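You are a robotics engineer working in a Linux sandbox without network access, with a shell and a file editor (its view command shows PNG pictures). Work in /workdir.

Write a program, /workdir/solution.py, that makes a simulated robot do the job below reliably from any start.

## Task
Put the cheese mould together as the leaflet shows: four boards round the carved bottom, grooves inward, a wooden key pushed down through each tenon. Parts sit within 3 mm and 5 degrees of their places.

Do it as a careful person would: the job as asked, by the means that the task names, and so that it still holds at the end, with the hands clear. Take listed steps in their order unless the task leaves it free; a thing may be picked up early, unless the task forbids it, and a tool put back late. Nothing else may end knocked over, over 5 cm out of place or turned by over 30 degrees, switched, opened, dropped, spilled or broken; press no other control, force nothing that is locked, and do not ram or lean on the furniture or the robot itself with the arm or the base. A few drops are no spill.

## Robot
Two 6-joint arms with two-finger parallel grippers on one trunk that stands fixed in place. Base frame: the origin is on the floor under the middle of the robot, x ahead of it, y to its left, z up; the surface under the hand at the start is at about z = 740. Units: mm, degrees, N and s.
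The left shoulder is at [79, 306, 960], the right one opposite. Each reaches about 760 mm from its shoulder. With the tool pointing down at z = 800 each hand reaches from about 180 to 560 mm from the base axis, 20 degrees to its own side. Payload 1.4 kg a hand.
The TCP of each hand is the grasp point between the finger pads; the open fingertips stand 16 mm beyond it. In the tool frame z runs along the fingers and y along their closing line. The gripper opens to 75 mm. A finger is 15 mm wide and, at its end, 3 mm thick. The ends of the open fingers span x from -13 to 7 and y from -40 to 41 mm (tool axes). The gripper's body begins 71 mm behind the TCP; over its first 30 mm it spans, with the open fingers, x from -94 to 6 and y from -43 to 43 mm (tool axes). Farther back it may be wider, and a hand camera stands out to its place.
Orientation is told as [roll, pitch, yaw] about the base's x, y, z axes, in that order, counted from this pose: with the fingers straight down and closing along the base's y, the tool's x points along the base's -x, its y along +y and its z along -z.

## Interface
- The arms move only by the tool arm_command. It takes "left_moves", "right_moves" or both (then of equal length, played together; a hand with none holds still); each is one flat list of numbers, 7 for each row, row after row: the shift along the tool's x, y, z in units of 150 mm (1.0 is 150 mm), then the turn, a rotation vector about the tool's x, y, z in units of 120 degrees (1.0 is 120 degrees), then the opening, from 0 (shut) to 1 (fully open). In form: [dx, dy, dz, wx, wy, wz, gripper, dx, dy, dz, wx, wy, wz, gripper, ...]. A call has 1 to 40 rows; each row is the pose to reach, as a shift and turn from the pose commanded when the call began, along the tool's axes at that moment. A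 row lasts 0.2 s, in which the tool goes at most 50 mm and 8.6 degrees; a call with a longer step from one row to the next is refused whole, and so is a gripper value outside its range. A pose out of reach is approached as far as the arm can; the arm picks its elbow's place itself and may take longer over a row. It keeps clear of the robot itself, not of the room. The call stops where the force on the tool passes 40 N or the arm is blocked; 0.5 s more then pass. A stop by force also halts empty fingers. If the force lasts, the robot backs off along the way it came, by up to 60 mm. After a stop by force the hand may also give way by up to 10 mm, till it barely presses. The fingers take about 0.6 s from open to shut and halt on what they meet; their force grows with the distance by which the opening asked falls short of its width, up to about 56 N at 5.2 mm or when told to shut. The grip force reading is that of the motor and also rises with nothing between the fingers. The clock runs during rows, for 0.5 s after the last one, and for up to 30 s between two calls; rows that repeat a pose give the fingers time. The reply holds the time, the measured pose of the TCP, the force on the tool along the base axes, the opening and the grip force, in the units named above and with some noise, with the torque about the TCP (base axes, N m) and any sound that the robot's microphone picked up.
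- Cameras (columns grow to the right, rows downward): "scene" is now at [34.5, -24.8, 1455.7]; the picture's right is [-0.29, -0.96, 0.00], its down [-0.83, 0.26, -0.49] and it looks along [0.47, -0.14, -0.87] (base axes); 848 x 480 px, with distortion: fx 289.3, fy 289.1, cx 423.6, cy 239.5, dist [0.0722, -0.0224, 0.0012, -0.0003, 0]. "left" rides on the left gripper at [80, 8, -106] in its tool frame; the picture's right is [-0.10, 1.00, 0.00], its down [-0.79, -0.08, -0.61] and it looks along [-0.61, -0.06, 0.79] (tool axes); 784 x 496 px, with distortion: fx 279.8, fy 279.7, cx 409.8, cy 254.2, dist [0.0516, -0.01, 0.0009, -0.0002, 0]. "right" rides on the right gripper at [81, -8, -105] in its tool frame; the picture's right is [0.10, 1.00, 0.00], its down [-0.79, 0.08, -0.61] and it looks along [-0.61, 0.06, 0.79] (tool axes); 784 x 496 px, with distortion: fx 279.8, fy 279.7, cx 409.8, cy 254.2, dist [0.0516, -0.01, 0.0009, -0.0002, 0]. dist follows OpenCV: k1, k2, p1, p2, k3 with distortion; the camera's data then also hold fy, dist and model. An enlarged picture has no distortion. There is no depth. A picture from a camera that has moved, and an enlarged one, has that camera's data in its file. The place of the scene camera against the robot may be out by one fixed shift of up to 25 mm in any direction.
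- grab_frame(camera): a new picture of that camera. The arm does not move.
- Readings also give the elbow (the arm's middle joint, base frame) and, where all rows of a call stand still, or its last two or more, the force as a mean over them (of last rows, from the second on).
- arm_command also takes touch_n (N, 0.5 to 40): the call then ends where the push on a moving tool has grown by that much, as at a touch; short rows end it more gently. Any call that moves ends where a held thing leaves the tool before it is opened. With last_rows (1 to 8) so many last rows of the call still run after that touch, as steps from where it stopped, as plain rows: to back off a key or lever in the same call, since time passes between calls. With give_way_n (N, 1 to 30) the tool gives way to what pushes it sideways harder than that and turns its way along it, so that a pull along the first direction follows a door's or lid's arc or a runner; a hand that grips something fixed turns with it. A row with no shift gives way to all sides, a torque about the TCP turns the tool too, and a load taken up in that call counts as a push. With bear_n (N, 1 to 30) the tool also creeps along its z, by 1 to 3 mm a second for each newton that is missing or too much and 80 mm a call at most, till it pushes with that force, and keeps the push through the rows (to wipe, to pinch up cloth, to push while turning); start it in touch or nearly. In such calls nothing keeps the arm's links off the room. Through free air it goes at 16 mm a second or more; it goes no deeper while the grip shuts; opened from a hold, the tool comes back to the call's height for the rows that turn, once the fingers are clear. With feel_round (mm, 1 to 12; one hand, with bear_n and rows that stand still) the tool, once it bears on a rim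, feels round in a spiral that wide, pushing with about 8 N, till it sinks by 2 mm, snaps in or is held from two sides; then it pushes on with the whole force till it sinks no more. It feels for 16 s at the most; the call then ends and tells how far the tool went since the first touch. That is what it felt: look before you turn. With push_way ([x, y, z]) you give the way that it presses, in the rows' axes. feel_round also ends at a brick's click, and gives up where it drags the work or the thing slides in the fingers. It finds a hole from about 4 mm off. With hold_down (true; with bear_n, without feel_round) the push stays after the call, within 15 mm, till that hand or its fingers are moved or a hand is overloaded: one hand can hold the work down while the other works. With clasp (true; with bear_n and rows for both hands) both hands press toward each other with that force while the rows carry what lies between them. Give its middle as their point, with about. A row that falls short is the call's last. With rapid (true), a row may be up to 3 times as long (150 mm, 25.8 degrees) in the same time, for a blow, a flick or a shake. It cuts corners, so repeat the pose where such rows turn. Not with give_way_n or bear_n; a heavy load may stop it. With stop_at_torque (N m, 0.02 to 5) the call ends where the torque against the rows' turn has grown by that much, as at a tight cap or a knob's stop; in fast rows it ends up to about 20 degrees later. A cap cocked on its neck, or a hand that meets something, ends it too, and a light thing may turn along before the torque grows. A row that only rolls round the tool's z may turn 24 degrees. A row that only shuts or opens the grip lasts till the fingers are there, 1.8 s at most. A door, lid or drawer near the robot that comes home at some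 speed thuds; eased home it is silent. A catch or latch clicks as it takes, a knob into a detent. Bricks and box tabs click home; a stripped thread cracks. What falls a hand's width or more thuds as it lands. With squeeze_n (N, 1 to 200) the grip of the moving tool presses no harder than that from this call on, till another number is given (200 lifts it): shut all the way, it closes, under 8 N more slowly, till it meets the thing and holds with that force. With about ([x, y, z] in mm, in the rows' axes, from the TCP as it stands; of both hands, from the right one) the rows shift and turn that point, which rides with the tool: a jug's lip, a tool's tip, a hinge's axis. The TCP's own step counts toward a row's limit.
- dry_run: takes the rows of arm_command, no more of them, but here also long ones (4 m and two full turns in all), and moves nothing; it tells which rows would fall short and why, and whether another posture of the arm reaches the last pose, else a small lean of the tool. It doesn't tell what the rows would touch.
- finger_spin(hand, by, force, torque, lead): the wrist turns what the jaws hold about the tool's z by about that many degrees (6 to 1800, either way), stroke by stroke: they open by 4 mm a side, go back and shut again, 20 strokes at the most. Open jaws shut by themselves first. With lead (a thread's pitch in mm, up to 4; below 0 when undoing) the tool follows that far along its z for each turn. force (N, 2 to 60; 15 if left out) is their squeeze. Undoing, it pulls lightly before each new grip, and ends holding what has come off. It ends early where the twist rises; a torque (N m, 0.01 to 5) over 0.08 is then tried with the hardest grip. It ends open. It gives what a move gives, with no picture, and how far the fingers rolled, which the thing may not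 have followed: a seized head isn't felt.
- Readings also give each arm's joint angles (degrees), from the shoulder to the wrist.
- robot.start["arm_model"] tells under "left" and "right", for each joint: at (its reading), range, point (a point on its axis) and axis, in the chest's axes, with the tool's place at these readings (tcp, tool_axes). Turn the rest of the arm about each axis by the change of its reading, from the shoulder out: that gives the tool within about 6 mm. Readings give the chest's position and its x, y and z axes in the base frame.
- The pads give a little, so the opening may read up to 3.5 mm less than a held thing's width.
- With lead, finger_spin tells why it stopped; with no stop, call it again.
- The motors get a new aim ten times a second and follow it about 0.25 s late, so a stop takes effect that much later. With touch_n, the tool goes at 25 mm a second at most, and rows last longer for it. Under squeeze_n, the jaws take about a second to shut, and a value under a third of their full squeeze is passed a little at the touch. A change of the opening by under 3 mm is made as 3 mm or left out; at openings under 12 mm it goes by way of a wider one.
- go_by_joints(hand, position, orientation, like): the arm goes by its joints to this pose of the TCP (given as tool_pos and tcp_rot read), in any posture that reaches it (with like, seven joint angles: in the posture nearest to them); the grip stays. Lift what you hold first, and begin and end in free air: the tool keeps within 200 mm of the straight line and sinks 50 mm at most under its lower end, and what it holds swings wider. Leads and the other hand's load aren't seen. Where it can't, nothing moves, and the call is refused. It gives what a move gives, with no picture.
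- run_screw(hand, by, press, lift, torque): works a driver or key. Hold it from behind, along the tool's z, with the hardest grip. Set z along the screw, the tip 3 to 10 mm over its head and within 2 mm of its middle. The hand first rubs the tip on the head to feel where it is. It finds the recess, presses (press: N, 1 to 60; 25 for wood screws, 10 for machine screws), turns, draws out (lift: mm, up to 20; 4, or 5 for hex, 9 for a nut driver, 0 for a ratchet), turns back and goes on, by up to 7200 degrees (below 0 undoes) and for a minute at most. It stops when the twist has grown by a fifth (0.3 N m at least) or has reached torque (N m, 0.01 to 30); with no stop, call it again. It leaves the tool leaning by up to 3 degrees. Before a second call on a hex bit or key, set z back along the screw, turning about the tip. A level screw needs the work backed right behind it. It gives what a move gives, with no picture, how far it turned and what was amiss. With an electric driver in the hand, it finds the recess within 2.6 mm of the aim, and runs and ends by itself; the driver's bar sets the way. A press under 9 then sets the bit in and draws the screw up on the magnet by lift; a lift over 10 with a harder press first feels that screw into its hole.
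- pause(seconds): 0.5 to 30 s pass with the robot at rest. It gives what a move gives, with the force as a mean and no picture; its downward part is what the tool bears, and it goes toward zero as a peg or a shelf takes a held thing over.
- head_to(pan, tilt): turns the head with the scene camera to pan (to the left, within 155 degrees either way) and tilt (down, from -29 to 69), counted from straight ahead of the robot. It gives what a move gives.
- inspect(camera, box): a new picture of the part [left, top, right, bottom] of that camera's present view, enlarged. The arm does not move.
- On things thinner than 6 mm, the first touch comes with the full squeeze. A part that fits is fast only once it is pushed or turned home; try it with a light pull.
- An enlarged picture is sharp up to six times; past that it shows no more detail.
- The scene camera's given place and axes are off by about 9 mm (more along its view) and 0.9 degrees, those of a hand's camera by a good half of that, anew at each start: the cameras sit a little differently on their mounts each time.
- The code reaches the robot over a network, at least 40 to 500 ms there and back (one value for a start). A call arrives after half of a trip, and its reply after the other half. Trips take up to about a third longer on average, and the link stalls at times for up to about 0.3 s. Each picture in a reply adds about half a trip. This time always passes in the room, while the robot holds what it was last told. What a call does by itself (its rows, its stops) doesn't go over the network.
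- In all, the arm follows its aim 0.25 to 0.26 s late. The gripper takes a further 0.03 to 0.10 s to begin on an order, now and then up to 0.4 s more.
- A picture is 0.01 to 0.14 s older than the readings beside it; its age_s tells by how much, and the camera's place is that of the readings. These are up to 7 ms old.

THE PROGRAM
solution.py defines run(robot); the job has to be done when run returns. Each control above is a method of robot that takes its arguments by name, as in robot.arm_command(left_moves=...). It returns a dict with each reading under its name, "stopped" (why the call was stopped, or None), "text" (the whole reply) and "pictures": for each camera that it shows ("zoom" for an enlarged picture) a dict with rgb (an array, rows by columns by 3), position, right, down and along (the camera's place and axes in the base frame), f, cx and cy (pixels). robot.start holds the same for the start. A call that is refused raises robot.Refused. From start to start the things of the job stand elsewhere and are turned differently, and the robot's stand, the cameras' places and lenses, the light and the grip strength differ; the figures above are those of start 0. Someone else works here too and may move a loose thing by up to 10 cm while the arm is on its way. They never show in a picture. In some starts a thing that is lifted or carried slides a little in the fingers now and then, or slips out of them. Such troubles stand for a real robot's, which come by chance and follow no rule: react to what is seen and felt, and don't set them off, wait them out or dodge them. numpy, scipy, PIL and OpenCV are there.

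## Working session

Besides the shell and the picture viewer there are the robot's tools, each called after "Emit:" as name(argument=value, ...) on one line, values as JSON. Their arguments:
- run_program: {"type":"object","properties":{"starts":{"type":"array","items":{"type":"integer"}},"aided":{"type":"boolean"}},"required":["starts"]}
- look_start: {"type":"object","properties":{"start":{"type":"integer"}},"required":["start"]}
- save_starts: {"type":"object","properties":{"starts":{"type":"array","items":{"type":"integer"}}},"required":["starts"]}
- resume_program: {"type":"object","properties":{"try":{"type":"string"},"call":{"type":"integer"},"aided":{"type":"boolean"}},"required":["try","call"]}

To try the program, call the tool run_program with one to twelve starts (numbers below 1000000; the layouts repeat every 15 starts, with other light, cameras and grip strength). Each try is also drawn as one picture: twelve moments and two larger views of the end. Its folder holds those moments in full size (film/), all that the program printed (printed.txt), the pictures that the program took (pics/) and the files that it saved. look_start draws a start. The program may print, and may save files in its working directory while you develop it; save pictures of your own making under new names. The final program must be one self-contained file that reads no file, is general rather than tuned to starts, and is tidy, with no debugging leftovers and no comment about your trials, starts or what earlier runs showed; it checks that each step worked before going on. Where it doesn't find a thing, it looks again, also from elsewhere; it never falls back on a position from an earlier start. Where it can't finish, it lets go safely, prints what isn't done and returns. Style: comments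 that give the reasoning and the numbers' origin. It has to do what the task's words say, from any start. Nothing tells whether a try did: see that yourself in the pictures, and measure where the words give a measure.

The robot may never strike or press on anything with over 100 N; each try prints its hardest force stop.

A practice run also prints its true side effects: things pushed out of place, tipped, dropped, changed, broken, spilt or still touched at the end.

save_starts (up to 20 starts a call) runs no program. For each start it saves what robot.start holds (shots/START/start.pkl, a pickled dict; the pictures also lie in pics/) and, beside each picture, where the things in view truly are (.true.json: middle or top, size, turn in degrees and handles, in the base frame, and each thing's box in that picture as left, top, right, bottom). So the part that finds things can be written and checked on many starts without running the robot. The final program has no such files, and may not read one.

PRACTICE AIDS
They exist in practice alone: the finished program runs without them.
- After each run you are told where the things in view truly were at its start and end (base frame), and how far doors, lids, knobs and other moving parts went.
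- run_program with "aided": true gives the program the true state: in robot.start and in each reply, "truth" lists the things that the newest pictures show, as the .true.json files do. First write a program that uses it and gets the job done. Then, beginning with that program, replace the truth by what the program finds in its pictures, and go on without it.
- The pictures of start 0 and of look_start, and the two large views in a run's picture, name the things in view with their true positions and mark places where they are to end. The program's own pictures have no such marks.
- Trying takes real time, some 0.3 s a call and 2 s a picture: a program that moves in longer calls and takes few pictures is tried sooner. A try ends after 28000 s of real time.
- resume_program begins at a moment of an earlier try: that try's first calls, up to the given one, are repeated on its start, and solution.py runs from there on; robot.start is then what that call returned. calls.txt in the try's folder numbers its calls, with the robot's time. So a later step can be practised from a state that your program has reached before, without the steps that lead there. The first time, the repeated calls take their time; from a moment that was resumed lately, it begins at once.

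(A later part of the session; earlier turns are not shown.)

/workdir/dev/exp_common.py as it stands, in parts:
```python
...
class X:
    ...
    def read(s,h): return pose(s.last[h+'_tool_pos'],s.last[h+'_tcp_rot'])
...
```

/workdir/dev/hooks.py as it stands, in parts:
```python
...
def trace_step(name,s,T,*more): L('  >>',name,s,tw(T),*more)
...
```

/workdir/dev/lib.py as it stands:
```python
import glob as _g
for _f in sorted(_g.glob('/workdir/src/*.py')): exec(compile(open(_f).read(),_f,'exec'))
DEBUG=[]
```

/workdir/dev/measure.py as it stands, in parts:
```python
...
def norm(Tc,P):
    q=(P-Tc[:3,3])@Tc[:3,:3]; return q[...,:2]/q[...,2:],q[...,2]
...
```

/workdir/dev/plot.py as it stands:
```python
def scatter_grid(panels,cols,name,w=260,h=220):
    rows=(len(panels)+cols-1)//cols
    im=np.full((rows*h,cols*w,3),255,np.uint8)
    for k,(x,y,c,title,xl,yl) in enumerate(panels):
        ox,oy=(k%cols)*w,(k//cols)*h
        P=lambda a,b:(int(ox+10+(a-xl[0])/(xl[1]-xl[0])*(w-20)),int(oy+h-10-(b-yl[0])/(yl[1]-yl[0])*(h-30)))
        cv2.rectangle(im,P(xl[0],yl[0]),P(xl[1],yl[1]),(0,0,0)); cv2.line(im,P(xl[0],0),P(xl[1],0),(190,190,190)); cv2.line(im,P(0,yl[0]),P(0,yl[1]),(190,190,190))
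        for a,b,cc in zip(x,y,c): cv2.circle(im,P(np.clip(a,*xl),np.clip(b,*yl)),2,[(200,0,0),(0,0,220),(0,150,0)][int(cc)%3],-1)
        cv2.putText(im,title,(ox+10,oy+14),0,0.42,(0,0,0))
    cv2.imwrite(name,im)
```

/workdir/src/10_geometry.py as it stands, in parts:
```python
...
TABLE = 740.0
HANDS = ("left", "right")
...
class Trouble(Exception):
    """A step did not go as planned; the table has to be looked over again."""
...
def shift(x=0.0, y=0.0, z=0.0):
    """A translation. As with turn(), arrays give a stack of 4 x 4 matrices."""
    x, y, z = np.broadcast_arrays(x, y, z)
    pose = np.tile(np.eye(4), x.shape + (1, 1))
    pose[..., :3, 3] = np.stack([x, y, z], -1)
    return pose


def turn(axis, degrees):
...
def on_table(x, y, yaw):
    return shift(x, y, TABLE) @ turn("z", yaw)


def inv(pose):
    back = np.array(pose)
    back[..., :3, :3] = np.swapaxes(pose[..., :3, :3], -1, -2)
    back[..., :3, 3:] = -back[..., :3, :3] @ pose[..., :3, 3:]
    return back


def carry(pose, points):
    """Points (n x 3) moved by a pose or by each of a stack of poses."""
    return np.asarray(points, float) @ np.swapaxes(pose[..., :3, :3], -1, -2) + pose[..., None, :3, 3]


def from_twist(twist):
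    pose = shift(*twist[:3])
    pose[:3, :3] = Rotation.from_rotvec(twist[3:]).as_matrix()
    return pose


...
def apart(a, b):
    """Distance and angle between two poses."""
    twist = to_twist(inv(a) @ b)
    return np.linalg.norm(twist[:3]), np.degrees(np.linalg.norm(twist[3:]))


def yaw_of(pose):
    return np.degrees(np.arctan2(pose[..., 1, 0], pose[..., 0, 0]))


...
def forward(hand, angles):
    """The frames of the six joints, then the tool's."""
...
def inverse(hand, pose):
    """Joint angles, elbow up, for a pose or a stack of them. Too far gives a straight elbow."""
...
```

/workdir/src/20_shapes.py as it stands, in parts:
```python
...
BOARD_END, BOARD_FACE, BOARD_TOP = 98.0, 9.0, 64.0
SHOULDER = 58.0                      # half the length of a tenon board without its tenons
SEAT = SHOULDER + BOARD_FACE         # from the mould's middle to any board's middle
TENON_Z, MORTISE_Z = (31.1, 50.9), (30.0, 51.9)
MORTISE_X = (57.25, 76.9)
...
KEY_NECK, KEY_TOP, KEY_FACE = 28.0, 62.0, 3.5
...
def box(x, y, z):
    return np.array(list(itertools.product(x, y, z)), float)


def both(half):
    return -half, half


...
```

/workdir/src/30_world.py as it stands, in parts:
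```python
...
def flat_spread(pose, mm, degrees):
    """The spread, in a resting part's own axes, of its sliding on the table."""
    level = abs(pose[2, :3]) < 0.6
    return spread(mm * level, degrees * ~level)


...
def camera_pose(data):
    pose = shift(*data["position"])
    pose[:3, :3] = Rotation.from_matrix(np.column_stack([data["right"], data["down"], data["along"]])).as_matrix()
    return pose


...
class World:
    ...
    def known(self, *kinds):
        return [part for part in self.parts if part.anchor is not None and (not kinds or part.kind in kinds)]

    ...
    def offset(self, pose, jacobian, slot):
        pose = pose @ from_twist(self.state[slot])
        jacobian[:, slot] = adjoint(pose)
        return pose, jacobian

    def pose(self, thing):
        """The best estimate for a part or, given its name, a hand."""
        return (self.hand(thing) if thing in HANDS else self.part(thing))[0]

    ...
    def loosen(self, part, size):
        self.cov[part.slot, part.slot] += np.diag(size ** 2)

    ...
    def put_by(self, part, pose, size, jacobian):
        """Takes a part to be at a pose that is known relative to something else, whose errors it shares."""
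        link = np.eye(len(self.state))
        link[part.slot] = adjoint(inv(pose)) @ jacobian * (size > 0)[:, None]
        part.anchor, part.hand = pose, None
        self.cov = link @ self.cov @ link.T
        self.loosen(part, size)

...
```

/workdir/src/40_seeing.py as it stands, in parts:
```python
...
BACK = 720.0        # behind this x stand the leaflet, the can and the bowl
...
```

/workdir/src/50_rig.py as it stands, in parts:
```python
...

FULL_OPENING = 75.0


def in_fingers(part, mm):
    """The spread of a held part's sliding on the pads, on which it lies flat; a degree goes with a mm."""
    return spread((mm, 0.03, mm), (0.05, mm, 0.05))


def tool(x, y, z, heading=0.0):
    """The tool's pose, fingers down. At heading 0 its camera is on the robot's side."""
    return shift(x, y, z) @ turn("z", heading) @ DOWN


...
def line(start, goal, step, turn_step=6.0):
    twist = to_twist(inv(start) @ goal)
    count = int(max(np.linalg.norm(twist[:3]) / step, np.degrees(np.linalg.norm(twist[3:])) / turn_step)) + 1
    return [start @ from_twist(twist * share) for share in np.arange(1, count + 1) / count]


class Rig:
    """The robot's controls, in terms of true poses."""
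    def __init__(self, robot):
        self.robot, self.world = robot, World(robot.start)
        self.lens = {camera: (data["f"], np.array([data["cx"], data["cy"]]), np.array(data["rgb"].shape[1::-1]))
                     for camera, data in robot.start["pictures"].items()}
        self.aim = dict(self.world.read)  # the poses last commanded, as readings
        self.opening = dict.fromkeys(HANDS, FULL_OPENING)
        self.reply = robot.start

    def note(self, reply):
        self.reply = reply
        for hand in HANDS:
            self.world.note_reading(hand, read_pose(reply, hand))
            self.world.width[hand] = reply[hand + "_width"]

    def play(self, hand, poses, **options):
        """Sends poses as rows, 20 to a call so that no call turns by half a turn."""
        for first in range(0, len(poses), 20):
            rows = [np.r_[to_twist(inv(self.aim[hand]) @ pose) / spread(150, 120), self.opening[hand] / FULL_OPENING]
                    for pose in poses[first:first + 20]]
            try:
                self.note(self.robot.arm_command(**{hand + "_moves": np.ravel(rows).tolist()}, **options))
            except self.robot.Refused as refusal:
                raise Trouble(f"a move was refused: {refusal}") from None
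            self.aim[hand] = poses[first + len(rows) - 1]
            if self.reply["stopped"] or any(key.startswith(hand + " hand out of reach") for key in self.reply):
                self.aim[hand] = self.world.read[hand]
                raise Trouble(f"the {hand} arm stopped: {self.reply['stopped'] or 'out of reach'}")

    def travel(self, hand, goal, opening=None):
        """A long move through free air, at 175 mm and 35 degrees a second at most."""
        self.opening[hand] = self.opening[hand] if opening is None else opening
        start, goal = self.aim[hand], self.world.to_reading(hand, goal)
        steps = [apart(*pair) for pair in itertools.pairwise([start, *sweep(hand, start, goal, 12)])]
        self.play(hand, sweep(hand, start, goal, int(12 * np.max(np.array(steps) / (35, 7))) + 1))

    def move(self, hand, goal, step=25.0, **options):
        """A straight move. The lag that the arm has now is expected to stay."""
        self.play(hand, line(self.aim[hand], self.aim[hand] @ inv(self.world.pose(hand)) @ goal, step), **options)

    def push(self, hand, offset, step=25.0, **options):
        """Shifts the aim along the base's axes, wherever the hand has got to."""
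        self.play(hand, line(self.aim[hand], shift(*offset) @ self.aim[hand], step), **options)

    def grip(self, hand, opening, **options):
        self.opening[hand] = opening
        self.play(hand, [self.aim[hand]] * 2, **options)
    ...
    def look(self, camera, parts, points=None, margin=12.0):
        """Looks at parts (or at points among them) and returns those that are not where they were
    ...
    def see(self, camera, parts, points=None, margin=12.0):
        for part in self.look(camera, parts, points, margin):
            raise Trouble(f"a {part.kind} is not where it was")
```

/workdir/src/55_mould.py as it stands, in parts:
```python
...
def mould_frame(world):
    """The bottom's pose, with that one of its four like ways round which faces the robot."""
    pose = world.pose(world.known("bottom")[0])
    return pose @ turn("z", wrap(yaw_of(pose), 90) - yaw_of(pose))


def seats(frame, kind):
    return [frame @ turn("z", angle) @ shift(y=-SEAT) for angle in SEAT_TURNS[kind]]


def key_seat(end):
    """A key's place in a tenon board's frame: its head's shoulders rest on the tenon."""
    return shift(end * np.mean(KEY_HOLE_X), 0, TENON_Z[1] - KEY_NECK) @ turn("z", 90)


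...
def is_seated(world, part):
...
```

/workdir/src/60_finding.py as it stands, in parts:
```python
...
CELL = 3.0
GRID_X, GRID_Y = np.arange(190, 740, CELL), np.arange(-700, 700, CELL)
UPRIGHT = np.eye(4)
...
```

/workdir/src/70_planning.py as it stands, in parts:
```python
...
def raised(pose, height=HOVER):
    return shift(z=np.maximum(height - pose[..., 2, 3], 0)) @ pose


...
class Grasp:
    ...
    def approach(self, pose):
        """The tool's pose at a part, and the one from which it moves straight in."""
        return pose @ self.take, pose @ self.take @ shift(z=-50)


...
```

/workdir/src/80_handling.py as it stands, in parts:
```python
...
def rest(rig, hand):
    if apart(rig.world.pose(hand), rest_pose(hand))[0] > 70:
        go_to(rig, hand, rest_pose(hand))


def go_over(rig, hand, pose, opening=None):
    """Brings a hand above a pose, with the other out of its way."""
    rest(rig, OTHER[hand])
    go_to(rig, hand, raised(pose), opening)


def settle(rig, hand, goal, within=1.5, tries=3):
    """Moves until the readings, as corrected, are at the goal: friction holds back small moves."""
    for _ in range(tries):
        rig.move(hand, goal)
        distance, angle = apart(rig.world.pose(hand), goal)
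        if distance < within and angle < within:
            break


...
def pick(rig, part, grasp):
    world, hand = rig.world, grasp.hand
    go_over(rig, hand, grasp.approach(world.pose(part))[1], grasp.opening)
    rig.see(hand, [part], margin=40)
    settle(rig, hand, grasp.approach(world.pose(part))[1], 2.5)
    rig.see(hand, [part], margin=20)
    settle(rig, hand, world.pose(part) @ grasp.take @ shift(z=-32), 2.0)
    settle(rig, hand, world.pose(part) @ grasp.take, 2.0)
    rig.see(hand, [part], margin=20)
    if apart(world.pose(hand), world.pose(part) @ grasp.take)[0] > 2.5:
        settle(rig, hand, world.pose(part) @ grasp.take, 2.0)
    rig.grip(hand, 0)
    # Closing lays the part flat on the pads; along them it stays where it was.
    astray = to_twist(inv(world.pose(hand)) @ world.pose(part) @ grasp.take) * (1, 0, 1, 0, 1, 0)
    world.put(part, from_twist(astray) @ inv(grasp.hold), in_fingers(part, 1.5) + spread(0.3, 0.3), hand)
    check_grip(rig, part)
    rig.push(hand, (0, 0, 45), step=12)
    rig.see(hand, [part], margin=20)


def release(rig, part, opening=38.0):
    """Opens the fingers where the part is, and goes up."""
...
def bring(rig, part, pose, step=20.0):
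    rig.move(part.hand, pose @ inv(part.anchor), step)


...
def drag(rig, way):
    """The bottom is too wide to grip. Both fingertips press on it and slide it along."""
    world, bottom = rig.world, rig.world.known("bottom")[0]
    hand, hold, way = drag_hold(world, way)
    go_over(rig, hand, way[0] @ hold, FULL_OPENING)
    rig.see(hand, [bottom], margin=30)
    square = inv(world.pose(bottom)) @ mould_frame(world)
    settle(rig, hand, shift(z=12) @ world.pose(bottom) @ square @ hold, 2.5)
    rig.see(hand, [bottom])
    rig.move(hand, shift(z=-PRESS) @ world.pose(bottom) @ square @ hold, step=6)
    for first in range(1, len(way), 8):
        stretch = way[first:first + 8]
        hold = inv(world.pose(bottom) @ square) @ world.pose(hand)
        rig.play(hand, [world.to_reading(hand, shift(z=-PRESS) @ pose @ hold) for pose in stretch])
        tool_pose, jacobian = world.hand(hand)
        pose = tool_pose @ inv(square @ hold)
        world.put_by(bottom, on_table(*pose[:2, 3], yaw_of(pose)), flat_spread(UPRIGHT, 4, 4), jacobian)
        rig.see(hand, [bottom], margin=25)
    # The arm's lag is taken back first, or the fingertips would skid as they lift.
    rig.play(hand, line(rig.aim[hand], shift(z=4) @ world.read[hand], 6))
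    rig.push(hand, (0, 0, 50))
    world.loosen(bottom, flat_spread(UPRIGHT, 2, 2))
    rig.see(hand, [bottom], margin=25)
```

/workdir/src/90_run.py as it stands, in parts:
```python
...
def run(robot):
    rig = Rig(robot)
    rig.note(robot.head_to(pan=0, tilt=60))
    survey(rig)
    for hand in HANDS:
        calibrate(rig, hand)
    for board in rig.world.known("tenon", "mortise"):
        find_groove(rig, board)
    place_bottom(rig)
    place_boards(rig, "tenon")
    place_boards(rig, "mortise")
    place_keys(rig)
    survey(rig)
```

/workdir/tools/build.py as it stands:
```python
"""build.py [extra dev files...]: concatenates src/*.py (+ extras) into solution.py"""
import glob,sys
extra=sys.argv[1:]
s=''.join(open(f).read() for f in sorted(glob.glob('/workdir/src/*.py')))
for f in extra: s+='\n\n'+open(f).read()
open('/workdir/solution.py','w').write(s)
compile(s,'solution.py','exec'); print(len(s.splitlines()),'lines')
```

Emit:
run_program(starts=[34,20], aided=true)

```text
start 34: the program ran to its end; ended at 62 s after 73 calls; force stops 0; side effects: none; picture: runs/014_start34/film.png
truly, at the start (base frame, mm): carved mould bottom middle [479.0, -79.0, 751.0], turned -67.0 degrees; tenon board middle [518.0, 94.0, 772.0], turned 28.0 degrees; mortise board middle [581.0, 298.0, 772.0], turned 143.0 degrees; tenon board middle [560.0, -222.0, 772.0], turned -163.0 degrees; mortise board middle [464.0, -342.0, 772.0], turned -4.0 degrees; wooden key middle [502.0, 195.0, 773.0], turned -90.0 degrees; wooden key middle [562.0, 195.0, 773.0], turned -90.0 degrees; wooden key middle [502.0, -395.0, 773.0], turned -90.0 degrees
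truly, at the end (base frame, mm): carved mould bottom middle [479.0, -79.0, 751.0], turned -67.0 degrees; tenon board middle [518.0, 94.0, 772.0], turned 28.0 degrees; mortise board middle [581.0, 298.0, 772.0], turned 143.0 degrees; tenon board middle [560.0, -222.0, 772.0], turned -163.0 degrees; mortise board middle [464.0, -342.0, 772.0], turned -4.0 degrees; wooden key middle [502.0, 195.0, 773.0], turned -90.0 degrees; wooden key middle [562.0, 195.0, 773.0], turned -90.0 degrees; wooden key middle [502.0, -395.0, 773.0], turned -90.0 degrees; wooden key middle [562.0, -395.0, 773.0], turned -90.0 degrees
t: 6.8
left_tool_pos: [340.6, 99.6, 861.7]
left_tcp_rot: [-0.2, 0.0, 0.0]
left_force: [2.3, -0.8, 1.6]
left_moment: [0.03, 0.09, -0.02]
left_width: 75.0
left_gripper_force: 0.0
left_joint angles: [31.6, 28.4, 0.0, 96.4, 55.1, 89.9, 31.6]
left_elbow: [184.0, 224.2, 1192.1]
right_tool_pos: [187.2, -541.6, 964.5]
right_tcp_rot: [-0.1, 0.7, -0.2]
right_force: [1.4, -1.2, 0.4]
right_moment: [0.0, 0.04,

start 20: the program ran to its end; ended at 61 s after 73 calls; force stops 0; side effects: none; picture: runs/014_start20/film.png
truly, at the start (base frame, mm): carved mould bottom middle [468.0, -47.0, 751.0], turned 16.0 degrees; tenon board middle [594.0, 119.0, 772.0], turned -19.0 degrees; mortise board middle [374.0, 128.0, 772.0], turned -175.0 degrees; tenon board middle [335.0, 64.0, 772.0], turned -175.0 degrees; mortise board middle [668.0, -200.0, 772.0], turned 94.0 degrees; wooden key middle [452.0, 245.0, 773.0], turned -90.0 degrees; wooden key middle [512.0, 245.0, 773.0], turned -90.0 degrees; wooden key middle [452.0, -345.0, 773.0], turned -90.0 degrees; wooden key middle [512.0, -345.0, 773.0], turned -90.0 degrees
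truly, at the end (base frame, mm): carved mould bottom middle [468.0, -47.0, 751.0], turned 16.0 degrees; tenon board middle [594.0, 119.0, 772.0], turned -19.0 degrees; mortise board middle [374.0, 128.0, 772.0], turned -175.0 degrees; tenon board middle [335.0, 64.0, 772.0], turned -175.0 degrees; mortise board middle [668.0, -200.0, 772.0], turned 94.0 degrees; wooden key middle [452.0, 245.0, 773.0], turned -90.0 degrees; wooden key middle [512.0, 245.0, 773.0], turned -90.0 degrees; wooden key middle [452.0, -345.0, 773.0], turned -90.0 degrees; wooden key middle [512.0, -345.0, 773.0], turned -90.0 degrees
t: 7.4
left_tool_pos: [340.4, 98.9, 862.1]
left_tcp_rot: [-0.6, 0.1, 0.0]
left_force: [1.0, -1.3, 2.5]
left_moment: [0.01, 0.12, 0.04]
left_width: 75.0
left_gripper_force: 0.1
left_joint angles: [31.6, 28.3, 0.0, 96.4, 55.1, 89.4, 31.5]
left_elbow: [184.0, 223.8, 1192.1]
right_tool_pos: [188.2, -540.3, 965.2]
right_tcp_rot: [0.0, 0.9, 0.0]
right_force: [1.4, -1.6, 0.9]
right_moment: [0.03, 0.06, 0
```

```bash
cd /workdir; cat > dev/a_lag.py <<'EOF'
exec(open('/workdir/dev/lib.py').read()); exec(open('/workdir/dev/plot.py').read())
import pickle,sys
pan=[]
for run in ('014_start34','014_start20'):
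    log=pickle.load(open(f'/workdir/runs/{run}/lag.pkl','rb'))
    qa=np.array([l[0] for l in log]); qr=np.array([l[1] for l in log]); n=np.arange(len(log))
    for j in range(6):
        m=qa[:,j].mean()
        pan.append((np.r_[n,n],np.r_[qa[:,j]-m,qr[:,j]-m],np.r_[n*0,n*0+1],f'{run[4:]} j{j} y+-1.3',(0,70),(-1.3,1.3)))
scatter_grid(pan,3,'/workdir/pics/lag.png',w=480,h=280)
EOF
python3 dev/a_lag.py
```

```text
(no output)
```

View /workdir/pics/lag.png

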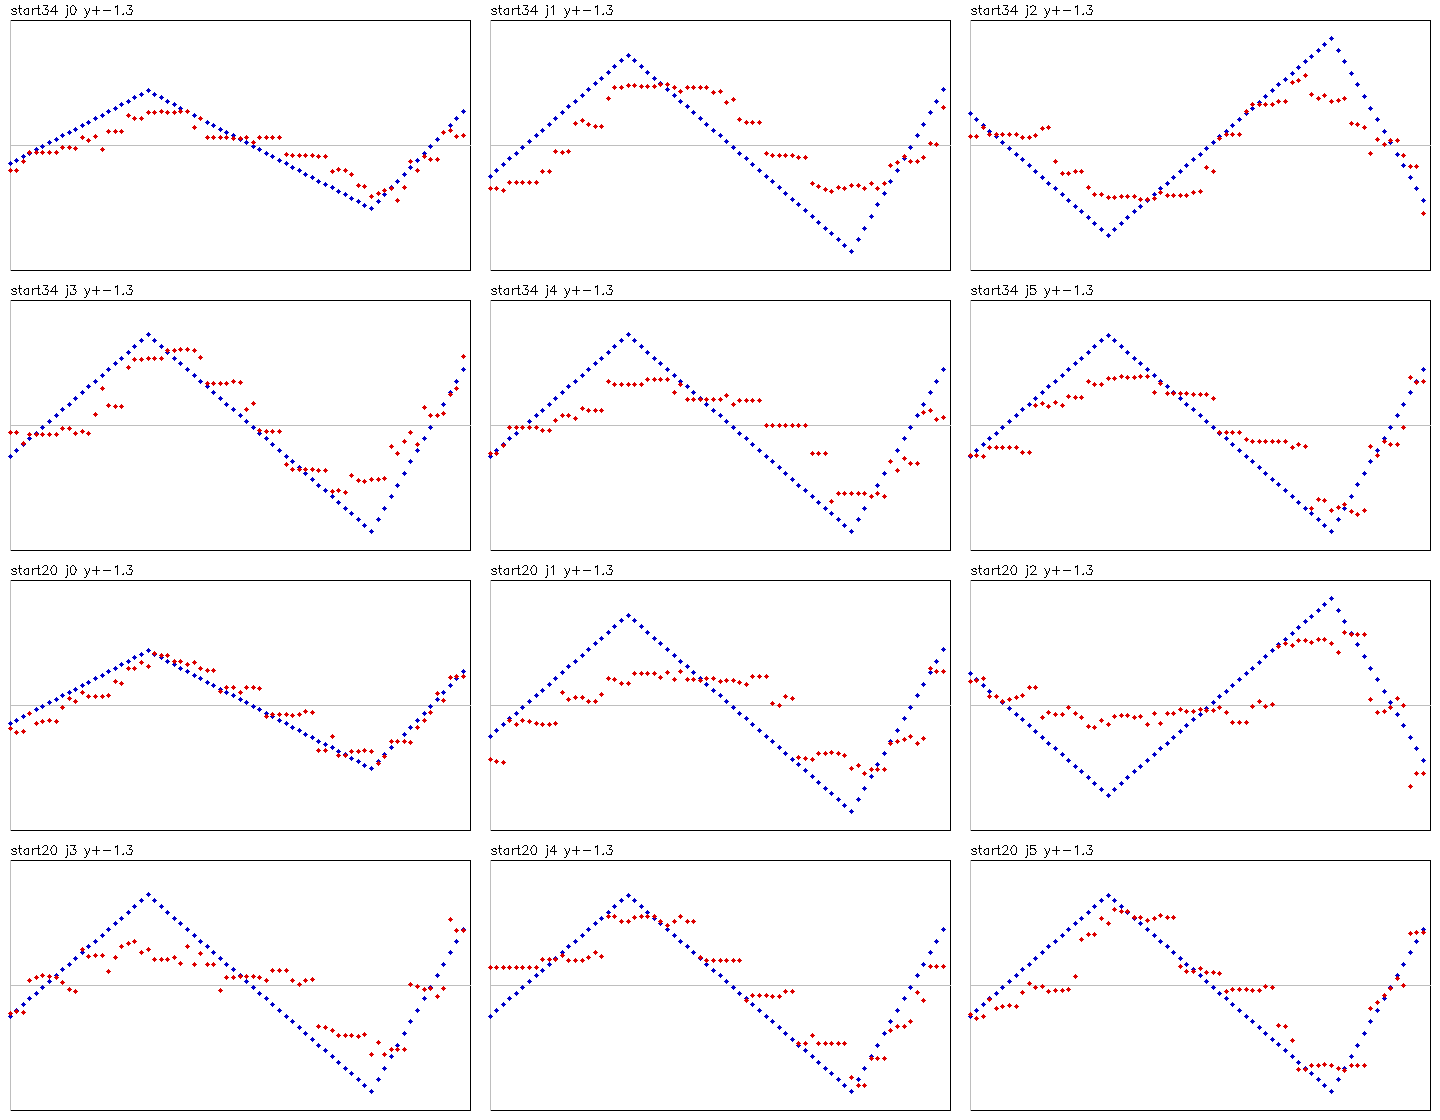

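```bash
cd /workdir; python3 - <<'EOF'
import re
p='src/50_rig.py'; s=open(p).read()
s=s.replace('''FULL_OPENING = 75.0
''','''FULL_OPENING = 75.0
# Degrees by which friction lets each joint trail its aim, as measured in free air. The joints
# stick and slip, so a move also ends about half a millimetre off, by chance.
FRICTION = np.array([0.1, 0.42, 0.3, 0.18, 0.25, 0.25])
''')
s=s.replace('''        self.opening = dict.fromkeys(HANDS, FULL_OPENING)
''','''        self.trail = {hand: np.zeros(6) for hand in HANDS}  # how much of the friction each joint has taken up
        self.opening = dict.fromkeys(HANDS, FULL_OPENING)
''')
s=s.replace('''            self.aim[hand] = poses[first + len(rows) - 1]
''','''            for pose in poses[first:first + 20]:
                turned = inverse(hand, pose) - inverse(hand, self.aim[hand])
                self.aim[hand], self.trail[hand] = pose, np.clip(self.trail[hand] + turned, -FRICTION, FRICTION)
''')
old=s[s.index('    def move(self'):s.index('    def push(self')]
s=s.replace(old,'''    def move(self, hand, goal, step=25.0, **options):
        """A straight move. The arm's present lag is expected to stay, except in the joints that
        turn back: those are given their friction the other way."""
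        aim = self.aim[hand] @ inv(self.world.pose(hand)) @ goal
        angles, trail = inverse(hand, aim), self.trail[hand]
        extra = np.clip(trail + KK[0] * (angles - inverse(hand, self.aim[hand])), -FRICTION, FRICTION) - trail
        aim = forward(hand, angles + extra)[-1] @ inv(forward(hand, angles)[-1]) @ aim
        self.play(hand, line(self.aim[hand], aim, step), **options)

''')
open(p,'w').write(s)
EOF
cat > dev/exp_lag.py <<'EOF'
KK=[0]
def run(robot):
    rig=Rig(robot)
    np.set_printoptions(precision=2,suppress=True,linewidth=200)
    rest(rig,'right')
    hand='left'
    p=tool(340,100,860)
    rig.travel(hand,raised(p)); rig.travel(hand,p)
    for k in (0,1,2,4):
        KK[0]=k; rng=np.random.default_rng(2); E=[]
        for n in range(12):
            g=p@from_twist(np.r_[rng.normal(0,6,3),np.radians(rng.normal(0,1,3))]); e=[]
            for i in range(4):
                rig.move(hand,g,8); e.append(np.r_[rig.world.pose(hand)[:3,3]-g[:3,3],apart(g,rig.world.pose(hand))[1]])
            E.append(e)
        print(k,*np.sqrt(np.mean(np.square(E),0)))
EOF
python3 tools/build.py dev/exp_lag.py
```

```text
1614 lines
```

Emit:
run_program(starts=[34,20,22], aided=true)

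```text
start 34: the program ran to its end; ended at 172 s after 195 calls; force stops 0; side effects: none; picture: runs/015_start34/film.png
truly, at the start (base frame, mm): carved mould bottom middle [479.0, -79.0, 751.0], turned -67.0 degrees; tenon board middle [518.0, 94.0, 772.0], turned 28.0 degrees; mortise board middle [581.0, 298.0, 772.0], turned 143.0 degrees; tenon board middle [560.0, -222.0, 772.0], turned -163.0 degrees; mortise board middle [464.0, -342.0, 772.0], turned -4.0 degrees; wooden key middle [502.0, 195.0, 773.0], turned -90.0 degrees; wooden key middle [562.0, 195.0, 773.0], turned -90.0 degrees; wooden key middle [502.0, -395.0, 773.0], turned -90.0 degrees
truly, at the end (base frame, mm): carved mould bottom middle [479.0, -79.0, 751.0], turned -67.0 degrees; tenon board middle [518.0, 94.0, 772.0], turned 28.0 degrees; mortise board middle [581.0, 298.0, 772.0], turned 143.0 degrees; tenon board middle [560.0, -222.0, 772.0], turned -163.0 degrees; mortise board middle [464.0, -342.0, 772.0], turned -4.0 degrees; wooden key middle [502.0, 195.0, 773.0], turned -90.0 degrees; wooden key middle [562.0, 195.0, 773.0], turned -90.0 degrees; wooden key middle [502.0, -395.0, 773.0], turned -90.0 degrees; wooden key middle [562.0, -395.0, 773.0], turned -90.0 degrees
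0 [1.55 1.66 2.05 0.64] [0.62 0.7  1.13 0.35] [0.91 0.56 1.18 0.26] [0.74 0.65 0.66 0.26]
1 [1.04 1.36 1.32 0.39] [0.78 0.92 1.29 0.37] [1.1  0.66 1.2  0.36] [1.07 0.66 1.08 0.28]
2 [1.21 1.   0.78 0.47] [0.74 0.74 0.46 0.35] [1.38 1.2  1.37 0.39] [1.09 0.73 1.   0.25]
4 [1.09 0.71 1.15 0.39] [1.33 0.98 0.77 0.38] [1.28 1.07 0.87 0.34] [0.8  0.87 1.2  0.33]

start 20: the program ran to its end; ended at 168 s after 195 calls; force stops 0; side effects: none; picture: runs/015_start20/film.png
truly, at the start (base frame, mm): carved mould bottom middle [468.0, -47.0, 751.0], turned 16.0 degrees; tenon board middle [594.0, 119.0, 772.0], turned -19.0 degrees; mortise board middle [374.0, 128.0, 772.0], turned -175.0 degrees; tenon board middle [335.0, 64.0, 772.0], turned -175.0 degrees; mortise board middle [668.0, -200.0, 772.0], turned 94.0 degrees; wooden key middle [452.0, 245.0, 773.0], turned -90.0 degrees; wooden key middle [512.0, 245.0, 773.0], turned -90.0 degrees; wooden key middle [452.0, -345.0, 773.0], turned -90.0 degrees; wooden key middle [512.0, -345.0, 773.0], turned -90.0 degrees
truly, at the end (base frame, mm): carved mould bottom middle [468.0, -47.0, 751.0], turned 16.0 degrees; tenon board middle [594.0, 119.0, 772.0], turned -19.0 degrees; mortise board middle [374.0, 128.0, 772.0], turned -175.0 degrees; tenon board middle [335.0, 64.0, 772.0], turned -175.0 degrees; mortise board middle [668.0, -200.0, 772.0], turned 94.0 degrees; wooden key middle [452.0, 245.0, 773.0], turned -90.0 degrees; wooden key middle [512.0, 245.0, 773.0], turned -90.0 degrees; wooden key middle [452.0, -345.0, 773.0], turned -90.0 degrees; wooden key middle [512.0, -345.0, 773.0], turned -90.0 degrees
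0 [1.72 2.71 1.84 0.69] [0.58 0.85 1.02 0.34] [0.78 0.7  0.94 0.35] [0.72 0.82 1.   0.25]
1 [0.97 1.21 1.42 0.45] [0.95 0.78 1.08 0.31] [1.01 0.95 1.08 0.31] [1.36 0.94 1.37 0.36]
2 [1.47 1.04 1.62 0.4 ] [1.29 0.85 1.78 0.34] [0.84 0.99 1.02 0.34] [0.87 1.02 1.04 0.34]
4 [1.02 0.88 1.15 0.37] [0.94 0.77 0.93 0.32] [1.42 0.79 1.13 0.45] [1.55 0.98 0.92 0.41]

start 22: the program ran to its end; ended at 168 s after 195 calls; force stops 0; side effects: none; picture: runs/015_start22/film.png
truly, at the start (base frame, mm): carved mould bottom middle [355.0, -2.0, 751.0], turned -45.0 degrees; tenon board middle [565.0, 137.0, 772.0], turned 110.0 degrees; mortise board middle [323.0, 199.0, 772.0], turned 49.0 degrees; tenon board middle [519.0, -90.0, 772.0], turned -123.0 degrees; mortise board middle [644.0, -300.0, 772.0], turned -70.0 degrees; wooden key middle [452.0, 295.0, 773.0], turned -90.0 degrees; wooden key middle [512.0, 295.0, 773.0], turned -90.0 degrees; wooden key middle [452.0, -295.0, 773.0], turned -90.0 degrees; wooden key middle [512.0, -295.0, 773.0], turned -90.0 degrees
truly, at the end (base frame, mm): carved mould bottom middle [355.0, -2.0, 751.0], turned -45.0 degrees; tenon board middle [565.0, 137.0, 772.0], turned 110.0 degrees; mortise board middle [323.0, 199.0, 772.0], turned 49.0 degrees; tenon board middle [519.0, -90.0, 772.0], turned -123.0 degrees; mortise board middle [644.0, -300.0, 772.0], turned -70.0 degrees; wooden key middle [452.0, 295.0, 773.0], turned -90.0 degrees; wooden key middle [512.0, 295.0, 773.0], turned -90.0 degrees; wooden key middle [452.0, -295.0, 773.0], turned -90.0 degrees; wooden key middle [512.0, -295.0, 773.0], turned -90.0 degrees; leaflet middle [809.0, 92.0, 873.0], turned -90.0 degrees
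0 [1.27 1.74 1.62 0.62] [0.75 0.66 0.81 0.29] [0.7  0.9  1.   0.27] [0.68 0.8  1.18 0.29]
1 [1.19 0.7  0.82 0.4 ] [0.71 0.58 0.7  0.31] [0.51 0.36 0.89 0.27] [0.65 0.36 1.   0.31]
2 [0.92 1.37 0.85 0.42] [0.87 0.95 0.79 0.36] [1.28 0.86 1.08 0.39] [1.11 1.16 1.34 0.31]
4 [1.1  0.8  0.99 0.34] [1.21 1.02 1.3  0.36] [1.67 1.12 1.66 0.46] [1.06 0.84 1.49 0.37]
```

```bash
cd /workdir; python3 - <<'EOF'
p='src/50_rig.py'; s=open(p).read()
old=s[s.index('    def move(self'):s.index('    def push(self')]
s=s.replace(old,'''    def move(self, hand, goal, step=25.0, **options):
        """A straight move. The arm's present lag is expected to stay, except in the joints that
        clearly turn back: those are given their friction the other way."""
        aim = self.aim[hand] @ inv(self.world.pose(hand)) @ goal
        angles, trail = inverse(hand, aim), self.trail[hand]
        turned = angles - inverse(hand, self.aim[hand])
        extra = np.clip(trail + 1.5 * (turned - np.clip(turned, -0.2, 0.2)), -FRICTION, FRICTION) - trail
        aim = forward(hand, angles + extra)[-1] @ inv(forward(hand, angles)[-1]) @ aim
        self.play(hand, line(self.aim[hand], aim, step), **options)

''')
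open(p,'w').write(s)

p='src/80_handling.py'; s=open(p).read()
old=s[s.index('    for first in range(1, len(way), 8):'):s.index("    # The arm's lag is taken back")]
s=s.replace(old,'''    for stretch in [way[first:first + 8] for first in range(1, len(way), 8)] + [way[-1:]] * 3:
        here = world.pose(bottom) @ square
        if len(stretch) == 1 and np.all(np.less(apart(here, stretch[0]), (5, 2))):
            break
        hold, lag = inv(here) @ world.pose(hand), rig.aim[hand] @ inv(world.pose(hand))
        poses = line(here, stretch[0], 12) + stretch[1:]
        rig.play(hand, [lag @ pose @ hold for pose in poses])
        tool_pose, jacobian = world.hand(hand)
        pose = tool_pose @ inv(square @ hold)
        world.put_by(bottom, on_table(*pose[:2, 3], yaw_of(pose)), flat_spread(UPRIGHT, 4, 4), jacobian)
        rig.see(hand, [bottom], margin=25)
''')
s=s.replace('''def settle(rig, hand, goal, within=1.5, tries=3):
    """Moves until the readings, as corrected, are at the goal: friction holds back small moves."""
    for _ in range(tries):
        rig.move(hand, goal)
        distance, angle = apart(rig.world.pose(hand), goal)
        if distance < within and angle < within:
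            break
''','''def settle(rig, hand, goal, within):
    """Moves until the readings, as corrected, are at the goal."""
    for _ in range(3):
        if max(apart(rig.world.pose(hand), goal)) < within:
            break
        rig.move(hand, goal)
''')
s=s.replace('''    settle(rig, hand, grasp.approach(world.pose(part))[1], 2.5)
    rig.see(hand, [part], margin=20)
    settle(rig, hand, world.pose(part) @ grasp.take @ shift(z=-32), 2.0)
    settle(rig, hand, world.pose(part) @ grasp.take, 2.0)
    rig.see(hand, [part], margin=20)
    if apart(world.pose(hand), world.pose(part) @ grasp.take)[0] > 2.5:
        settle(rig, hand, world.pose(part) @ grasp.take, 2.0)
''','''    settle(rig, hand, grasp.approach(world.pose(part))[1], 4)
    rig.see(hand, [part], margin=20)
    settle(rig, hand, world.pose(part) @ grasp.take @ shift(z=-36), 2.5)
    settle(rig, hand, world.pose(part) @ grasp.take, 2.5)
    rig.see(hand, [part], margin=20)
    settle(rig, hand, world.pose(part) @ grasp.take, 2.5)
''')
s=s.replace("@ square @ hold, 2.5)","@ square @ hold, 3)")
open(p,'w').write(s)

p='src/90_run.py'; s=open(p).read()
s=s.replace('''    rig.note(robot.head_to(pan=0, tilt=60))
''','''    rig.note(robot.head_to(pan=0, tilt=60))
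    rig.world.head = camera_pose(robot.grab_frame(camera="scene")["pictures"]["scene"])
''')
open(p,'w').write(s)
p='src/60_finding.py'; s=open(p).read()
s=s.replace("np.arange(190, 740, CELL)","np.arange(190, BACK - 10, CELL)")
open(p,'w').write(s)
EOF
cat > src/85_seating.py <<'EOF'


# ---------------------------------------------------------------- seating the parts
# A move ends as far off, by chance, as the joints have play. So each joint is tried, looked at,
# and tried again; a miss only nudges the loose parts along by a millimetre or two.

HOME = BOARD_END - SHOULDER  # how deep a tenon is in its mortise when the shoulder is met


def jostle(world, mm):
    """Whatever is in the mould may have been moved by a touch."""
    for part in world.known("bottom", "tenon", "mortise", "key"):
        if not part.hand and np.linalg.norm((world.pose(part) - mould_frame(world))[:2, 3]) < 125:
            world.loosen(part, flat_spread(UPRIGHT, mm, mm / 2))


def slide(rig, board, pose, step=5.0):
    """Moves a board along the table. Once it is down, it is not pressed any harder."""
    height = rig.world.pose(board)[2, 3] - TABLE
    bring(rig, board, shift(z=height if height < 0.4 else 0) @ pose, step)


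def lower(rig, board, pose, view):
    """Brings a board down to the table at a pose, which is worked out anew after each look."""
    go_over(rig, board.hand, pose() @ inv(board.anchor))
    for height in (40, 10, 1):
        view()
        bring(rig, board, shift(z=height) @ pose(), 20 if height > 5 else 4)


def seat_tenon_board(rig, board, number):
    """Sets the board down beside the bottom and slides its groove over the bottom's edge, until
    the bottom, and the other board if that is there, begin to give way."""
    world, bottom = rig.world, rig.world.known("bottom")[0]
    boards = [board] + [other for other in world.known("tenon") if is_seated(world, other)]

    def seat():
        return seats(mould_frame(world), "tenon")[number]

    def view():
        rig.see(board.hand, [bottom, *boards])

    def out(part):
        return np.linalg.norm((world.pose(part) - mould_frame(world))[:2, 3]) - SEAT

    lower(rig, board, lambda: seat() @ shift(y=-20), view)
    for _ in range(12):
        view()
        along = (inv(seat()) @ world.pose(board))[0, 3]
        trace_step("tenon", np.round([out(part) for part in boards], 1), inv(seat()) @ world.pose(board))
        if max(map(out, boards)) < 0.3 and abs(along) < 2:
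            return release(rig, board)
        goal = 8 if out(board) > 12 or abs(along) > 2 else -2.5
        slide(rig, board, seat() @ shift(y=-goal))
        jostle(world, 1.5 if goal < 0 else 0.1)
    raise Trouble("a tenon board would not go over the bottom's edge")


def tenon_tips(world, seat):
    """The middles of the two tenons' tips that point at a mortise board's seat."""
    tips = [carry(world.pose(board), [(end * BOARD_END, 0, np.mean(TENON_Z)) for end in (1, -1)]) for board in world.known("tenon")]
    return np.array([pair[np.linalg.norm(pair - seat[:3, 3], axis=1).argmin()] for pair in tips])


def tenon_depths(world, board):
    """How deep the two tenons are in a mortise board."""
    pose = world.pose(board)
    return BOARD_FACE - carry(inv(pose), tenon_tips(world, pose))[:, 1]


def seat_mortise_board(rig, board, number):
    """The tenons have under a millimetre of play in the mortises and no chamfer at their sides.
    So the board comes a little askew and takes them one at a time; the first then follows it
    sideways to where the second fits."""
    world, tenons = rig.world, rig.world.known("tenon")
    others = [other for other in world.known("mortise") if is_seated(world, other)]
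    lead = 8.0

    def seat():
        return seats(mould_frame(world), "mortise")[number]

    ends = np.sign(carry(inv(seat()), tenon_tips(world, seat()))[:, 0])
    mortises = np.array([(end * np.mean(MORTISE_X), BOARD_FACE, np.mean(MORTISE_Z)) for end in ends])
    below_camera = ends * board.anchor[0, 0] > 0

    def aim(depths, shares):
        """The board's pose with the tips so deep in it, centred on them by these shares."""
        tips = tenon_tips(world, seat())
        yaw = np.degrees(np.arctan2(*(ends @ tips)[1::-1]) + np.arcsin(ends @ depths / (2 * SEAT)))
        offsets = carry(turn("z", yaw), mortises - np.outer(depths, (0, 1, 0)))
        return on_table(*np.average(tips - offsets, 0, shares)[:2], yaw)

    def first():
        """The tenon that stands out farther; other things being equal, the one that is seen better."""
        return np.arange(2) == np.argmax(3 * below_camera - carry(inv(seat()), tenon_tips(world, seat()))[:, 1])

    def view():
        rig.see(board.hand, [board, *tenons], np.vstack([tenon_tips(world, seat()), carry(seat(), box(both(85), (30,), (50,)))]), 30)

    lower(rig, board, lambda: aim(-14 - lead * ~first(), first()), view)
    for _ in range(40):
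        view()
        depths = tenon_depths(world, board)
        astray = carry(inv(world.pose(board)), tenon_tips(world, seat()))[:, 0] - mortises[:, 0]
        trace_step("mortise", depths.round(1), inv(seat()) @ world.pose(board), astray.round(1), [tenon_depths(world, o).round(1) for o in others])
        inside = depths > 1.5
        if min(np.min(tenon_depths(world, part)) for part in [board, *others]) > HOME - 0.7:
            return release(rig, board)
        if inside.all():
            goal = min(depths.min() + 12, HOME + 3)
            slide(rig, board, aim(np.full(2, goal), (1, 1)))
        else:
            next_in = ~inside if inside.any() else first()
            ready = depths[next_in] > -6 and abs(astray[next_in]) < 0.8
            goal = 3.5 if ready else -3.0
            slide(rig, board, aim(np.where(next_in, goal, np.where(inside, lead, goal - lead)), next_in), 3.0)
        jostle(world, 2.0 if goal > 0 else 0.8)
    raise Trouble("a mortise board would not go over the tenons")


def seat_key(rig, key, board, end):
    """The key is pointed across its width, but not across its thickness. If it lands on the
    tenon's top, it is lifted and tried again."""
    world, hand = rig.world, key.hand
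    rim = KEY_NECK  # its height over the seat when its tip is level with the hole's rim

    def seat():
        ways = [world.pose(board) @ key_seat(end) @ turn("z", way) for way in (0, 180)]
        return max(ways, key=lambda way: (way @ inv(key.anchor))[1, 1])

    def view():
        rig.see(hand, [key, board], np.vstack([carry(seat(), [(0, 0, rim)]), carry(world.pose(key), [(0, 0, 0), (0, 0, 45)])]), 35)

    go_over(rig, hand, seat() @ inv(key.anchor))
    for height in (rim + 35, rim + 18):
        view()
        bring(rig, key, seat() @ shift(z=height))
    goal = height
    for _ in range(30):
        view()
        _, across, height = offset = (inv(seat()) @ world.pose(key))[:3, 3]
        trace_step("key", goal, inv(seat()) @ world.pose(key))
        if height < 1.2:
            return release(rig, key, 20)
        if height < rim - 2:
            goal = max(height - 14, -3)
        elif goal < rim:
            goal = rim + 4
        else:
            goal = rim - 6 if height < rim + 7 and abs(across) < 0.8 and abs(offset[0]) < 1.5 else rim + 3
        bring(rig, key, seat() @ shift(z=goal), 4)
        if goal < rim:
            world.loosen(key, in_fingers(key, 0.5))
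            jostle(world, 0.5)
    raise Trouble("a key would not go into its hole")
EOF
python3 tools/build.py dev/hooks.py; python3 dev/t_plan.py 2>&1 | tail -5; cat dev/t_plan.py | head -40
```

```text
1695 lines
import sys; __name__='x'
exec(open('/workdir/dev/t_fit.py').read())
def layout(s):
    import json
    st=pickle.load(open(f'/workdir/shots/{s}/start.pkl','rb')); T={}
    for f in glob.glob(f'/workdir/shots/{s}/pics/*.true.json'):
        d=json.load(open(f))
        for e in (d if isinstance(d,list) else d.get('things',d)): T[(e['name'],tuple(e['centre']))]=e
    w=World(st)
    for k,pose in true_parts(list(T.values())):
        part=next(p for p in w.parts if p.kind==k and p.anchor is None); w.put(part,pose,spread(.1,.1))
    return w
def desc(g):
    z=g.take[:3,2]; return '%s(c%.1f p%.0f l%.0f o%.0f)'%(g.hand[0],g.cost,np.degrees(np.arcsin(abs(z[0]))),np.degrees(np.arcsin(abs(z[1]))),g.opening)
for s in map(int,sys.argv[1:]):
    w=layout(s); t=time.time(); site,way=choose_site(w); out=['y%.0f n%d'%(site[1,3],len(way))]
    taken=[keep_clear(site)]+[(SHAPES['bottom'],p) for p in way[::2]]
    bottom=w.known('bottom')[0]
    try:
        for b in w.known('tenon','mortise'):
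            if gap(carry(w.pose(b),PART_DOTS[b.kind]),taken)<12:
                g,pl=parking(w,b,taken,[seating_grasps(w,b.kind,x) for x in seats(site,b.kind)]); b.anchor=pl; out.append('clear %s %s>%.0f,%.0f'%(b.kind[0],desc(g),*pl[:2,3]))
        bottom.anchor=site
        for kind in('tenon','mortise'):
            B=w.known(kind); S=seats(site,kind); G=[seating_grasps(w,kind,x) for x in S]
            C={(i,j):workable(w,B[i],w.pose(B[i]),G[j]) for i in(0,1) for j in(0,1)}
            perm=min([((0,0),(1,1)),((0,1),(1,0))],key=lambda p:sum(C[k][0].cost if C[k] else 15 for k in p))
            for i,j in sorted(perm,key=lambda k:not C[k]):
                for hop in range(3):
                    g=workable(w,B[i],w.pose(B[i]),G[j])
                    if g: break
                    g,pl=parking(w,B[i],taken[:1],[G[j]]); B[i].anchor=pl; out.append('PARK%d[%d] %s>%.0f,%.0f,%.0f'%(j,len(G[j]),desc(g),*pl[:2,3],yaw_of(pl)))
                out.append('%s%d %s'%(kind[0].upper(),j,desc(g[0]))); B[i].anchor=S[j]
        for k in w.known('key'):
            side=np.sign(k.anchor[1,3]-np.mean([h.anchor[1,3] for h in w.known('holder')]))
            seat=site@shift(67,81*side,23); g=workable(w,k,w.pose(k),seating_grasps(w,'key',seat),obstacles(w,[k])); out.append('K%.1f'%g[0].cost if g else 'K NONE')
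    except (Trouble,TypeError) as e: out.append(str(e))
    print(s,'t%.0f'%(time.time()-t),'; '.join(out),flush=True)
```

Emit:
run_program(starts=[34,43,22,17], aided=true)

```text
start 34: the program ran to its end; ended at 226 s after 243 calls; force stops 0; side effects: mould mortise1 is still touched; picture: runs/016_start34/film.png
truly, at the start (base frame, mm): carved mould bottom middle [479.0, -79.0, 751.0], turned -67.0 degrees; tenon board middle [518.0, 94.0, 772.0], turned 28.0 degrees; mortise board middle [581.0, 298.0, 772.0], turned 143.0 degrees; tenon board middle [560.0, -222.0, 772.0], turned -163.0 degrees; mortise board middle [464.0, -342.0, 772.0], turned -4.0 degrees; wooden key middle [502.0, 195.0, 773.0], turned -90.0 degrees; wooden key middle [562.0, 195.0, 773.0], turned -90.0 degrees; wooden key middle [502.0, -395.0, 773.0], turned -90.0 degrees
truly, at the end (base frame, mm): carved mould bottom middle [314.0, 45.0, 751.0], turned -65.0 degrees; tenon board middle [368.0, 87.0, 772.0], turned 114.0 degrees; mortise board middle [581.0, 298.0, 772.0], turned 143.0 degrees; tenon board middle [254.0, 14.0, 772.0], turned -66.0 degrees; mortise board middle [341.0, -18.0, 773.0], turned 27.0 degrees; wooden key middle [502.0, 195.0, 773.0], turned -90.0 degrees; wooden key middle [562.0, 195.0, 773.0], turned -90.0 degrees
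TROUBLE a mortise board would not go over the tenons in seat_mortise_board pic 111
real 439 s, 111 pictures

start 43: the program ran to its end; ended at 84 s after 65 calls; force stops 0; side effects: mould bottom is still touched; picture: runs/016_start43/film.png
truly, at the start (base frame, mm): carved mould bottom middle [521.0, 104.0, 751.0], turned -52.0 degrees; tenon board middle [496.0, 368.0, 772.0], turned 7.0 degrees; mortise board middle [380.0, 566.0, 772.0], turned -144.0 degrees; tenon board middle [305.0, 56.0, 772.0], turned 177.0 degrees; mortise board middle [595.0, -102.0, 772.0], turned 117.0 degrees; wooden key middle [452.0, 445.0, 773.0], turned -90.0 degrees; wooden key middle [512.0, 445.0, 773.0], turned -90.0 degrees; wooden key middle [452.0, -145.0, 773.0], turned -90.0 degrees; wooden key middle [512.0, -145.0, 773.0], turned -90.0 degrees
truly, at the end (base frame, mm): carved mould bottom middle [475.0, 95.0, 751.0], turned -23.0 degrees; tenon board middle [496.0, 368.0, 772.0], turned 7.0 degrees; mortise board middle [380.0, 566.0, 772.0], turned -144.0 degrees; tenon board middle [295.0, 356.0, 772.0], turned -61.0 degrees; mortise board middle [595.0, -102.0, 772.0], turned 117.0 degrees; wooden key middle [452.0, 445.0, 773.0], turned -90.0 degrees; wooden key middle [512.0, 445.0, 773.0], turned -90.0 degrees; wooden key middle [452.0, -145.0, 773.0], turned -90.0 degrees; wooden key middle [512.0, -145.0, 773.0], turned -90.0 degrees; leaflet middle [801.0, 78.0, 873.0], turned -83.0 degrees
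TROUBLE a bottom is not where it was in drag pic 34
real 125 s, 34 pictures

start 22: the program ran to its end; ended at 77 s after 64 calls; force stops 0; side effects: mould bottom is still touched; picture: runs/016_start22/film.png
truly, at the start (base frame, mm): carved mould bottom middle [355.0, -2.0, 751.0], turned -45.0 degrees; tenon board middle [565.0, 137.0, 772.0], turned 110.0 degrees; mortise board middle [323.0, 199.0, 772.0], turned 49.0 degrees; tenon board middle [519.0, -90.0, 772.0], turned -123.0 degrees; mortise board middle [644.0, -300.0, 772.0], turned -70.0 degrees; wooden key middle [452.0, 295.0, 773.0], turned -90.0 degrees; wooden key middle [512.0, 295.0, 773.0], turned -90.0 degrees; wooden key middle [452.0, -295.0, 773.0], turned -90.0 degrees; wooden key middle [512.0, -295.0, 773.0], turned -90.0 degrees
truly, at the end (base frame, mm): carved mould bottom middle [355.0, -1.0, 751.0], turned -44.0 degrees; tenon board middle [565.0, 137.0, 772.0], turned 110.0 degrees; mortise board middle [342.0, 324.0, 772.0], turned -62.0 degrees; tenon board middle [519.0, -90.0, 772.0], turned -123.0 degrees; mortise board middle [644.0, -300.0, 772.0], turned -70.0 degrees; wooden key middle [452.0, 295.0, 773.0], turned -90.0 degrees; wooden key middle [512.0, 295.0, 773.0], turned -90.0 degrees; wooden key middle [452.0, -295.0, 773.0], turned -90.0 degrees; wooden key middle [512.0, -295.0, 773.0], turned -90.0 degrees; leaflet middle [809.0, 92.0, 873.0], turned -90.0 degrees
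TROUBLE a bottom is not where it was in drag pic 33
real 123 s, 33 pictures

start 17: the program ran to its end; ended at 149 s after 119 calls; force stops 0; side effects: none; picture: runs/016_start17/film.png
truly, at the start (base frame, mm): carved mould bottom middle [444.0, -95.0, 751.0], turned 167.0 degrees; tenon board middle [604.0, -27.0, 772.0], turned -57.0 degrees; mortise board middle [424.0, 125.0, 772.0], turned -156.0 degrees; tenon board middle [610.0, -410.0, 772.0], turned 54.0 degrees; mortise board middle [496.0, -236.0, 772.0], turned 8.0 degrees; wooden key middle [502.0, 295.0, 773.0], turned -90.0 degrees; wooden key middle [562.0, 295.0, 773.0], turned -90.0 degrees; wooden key middle [502.0, -295.0, 773.0], turned -90.0 degrees; wooden key middle [562.0, -295.0, 773.0], turned -90.0 degrees
truly, at the end (base frame, mm): carved mould bottom middle [366.0, -10.0, 751.0], turned 180.0 degrees; tenon board middle [604.0, -27.0, 772.0], turned -57.0 degrees; mortise board middle [334.0, 200.0, 772.0], turned 179.0 degrees; tenon board middle [300.0, -9.0, 772.0], turned -90.0 degrees; mortise board middle [496.0, -236.0, 772.0], turned 8.0 degrees; wooden key middle [502.0, 295.0, 773.0], turned -90.0 degrees; wooden key middle [562.0, 295.0, 773.0], turned -90.0 degrees; wooden key middle [502.0, -295.0, 773.0], turned -90.0 degrees; wooden key middle [562.0, -295.0, 773.0], turned -90.0 degrees; leaflet middle [855.0, -91.0, 873.0], turned -89.0 degrees
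TROUBLE a tenon is not where it was in pick pic 50
real 223 s, 50 pictures
```

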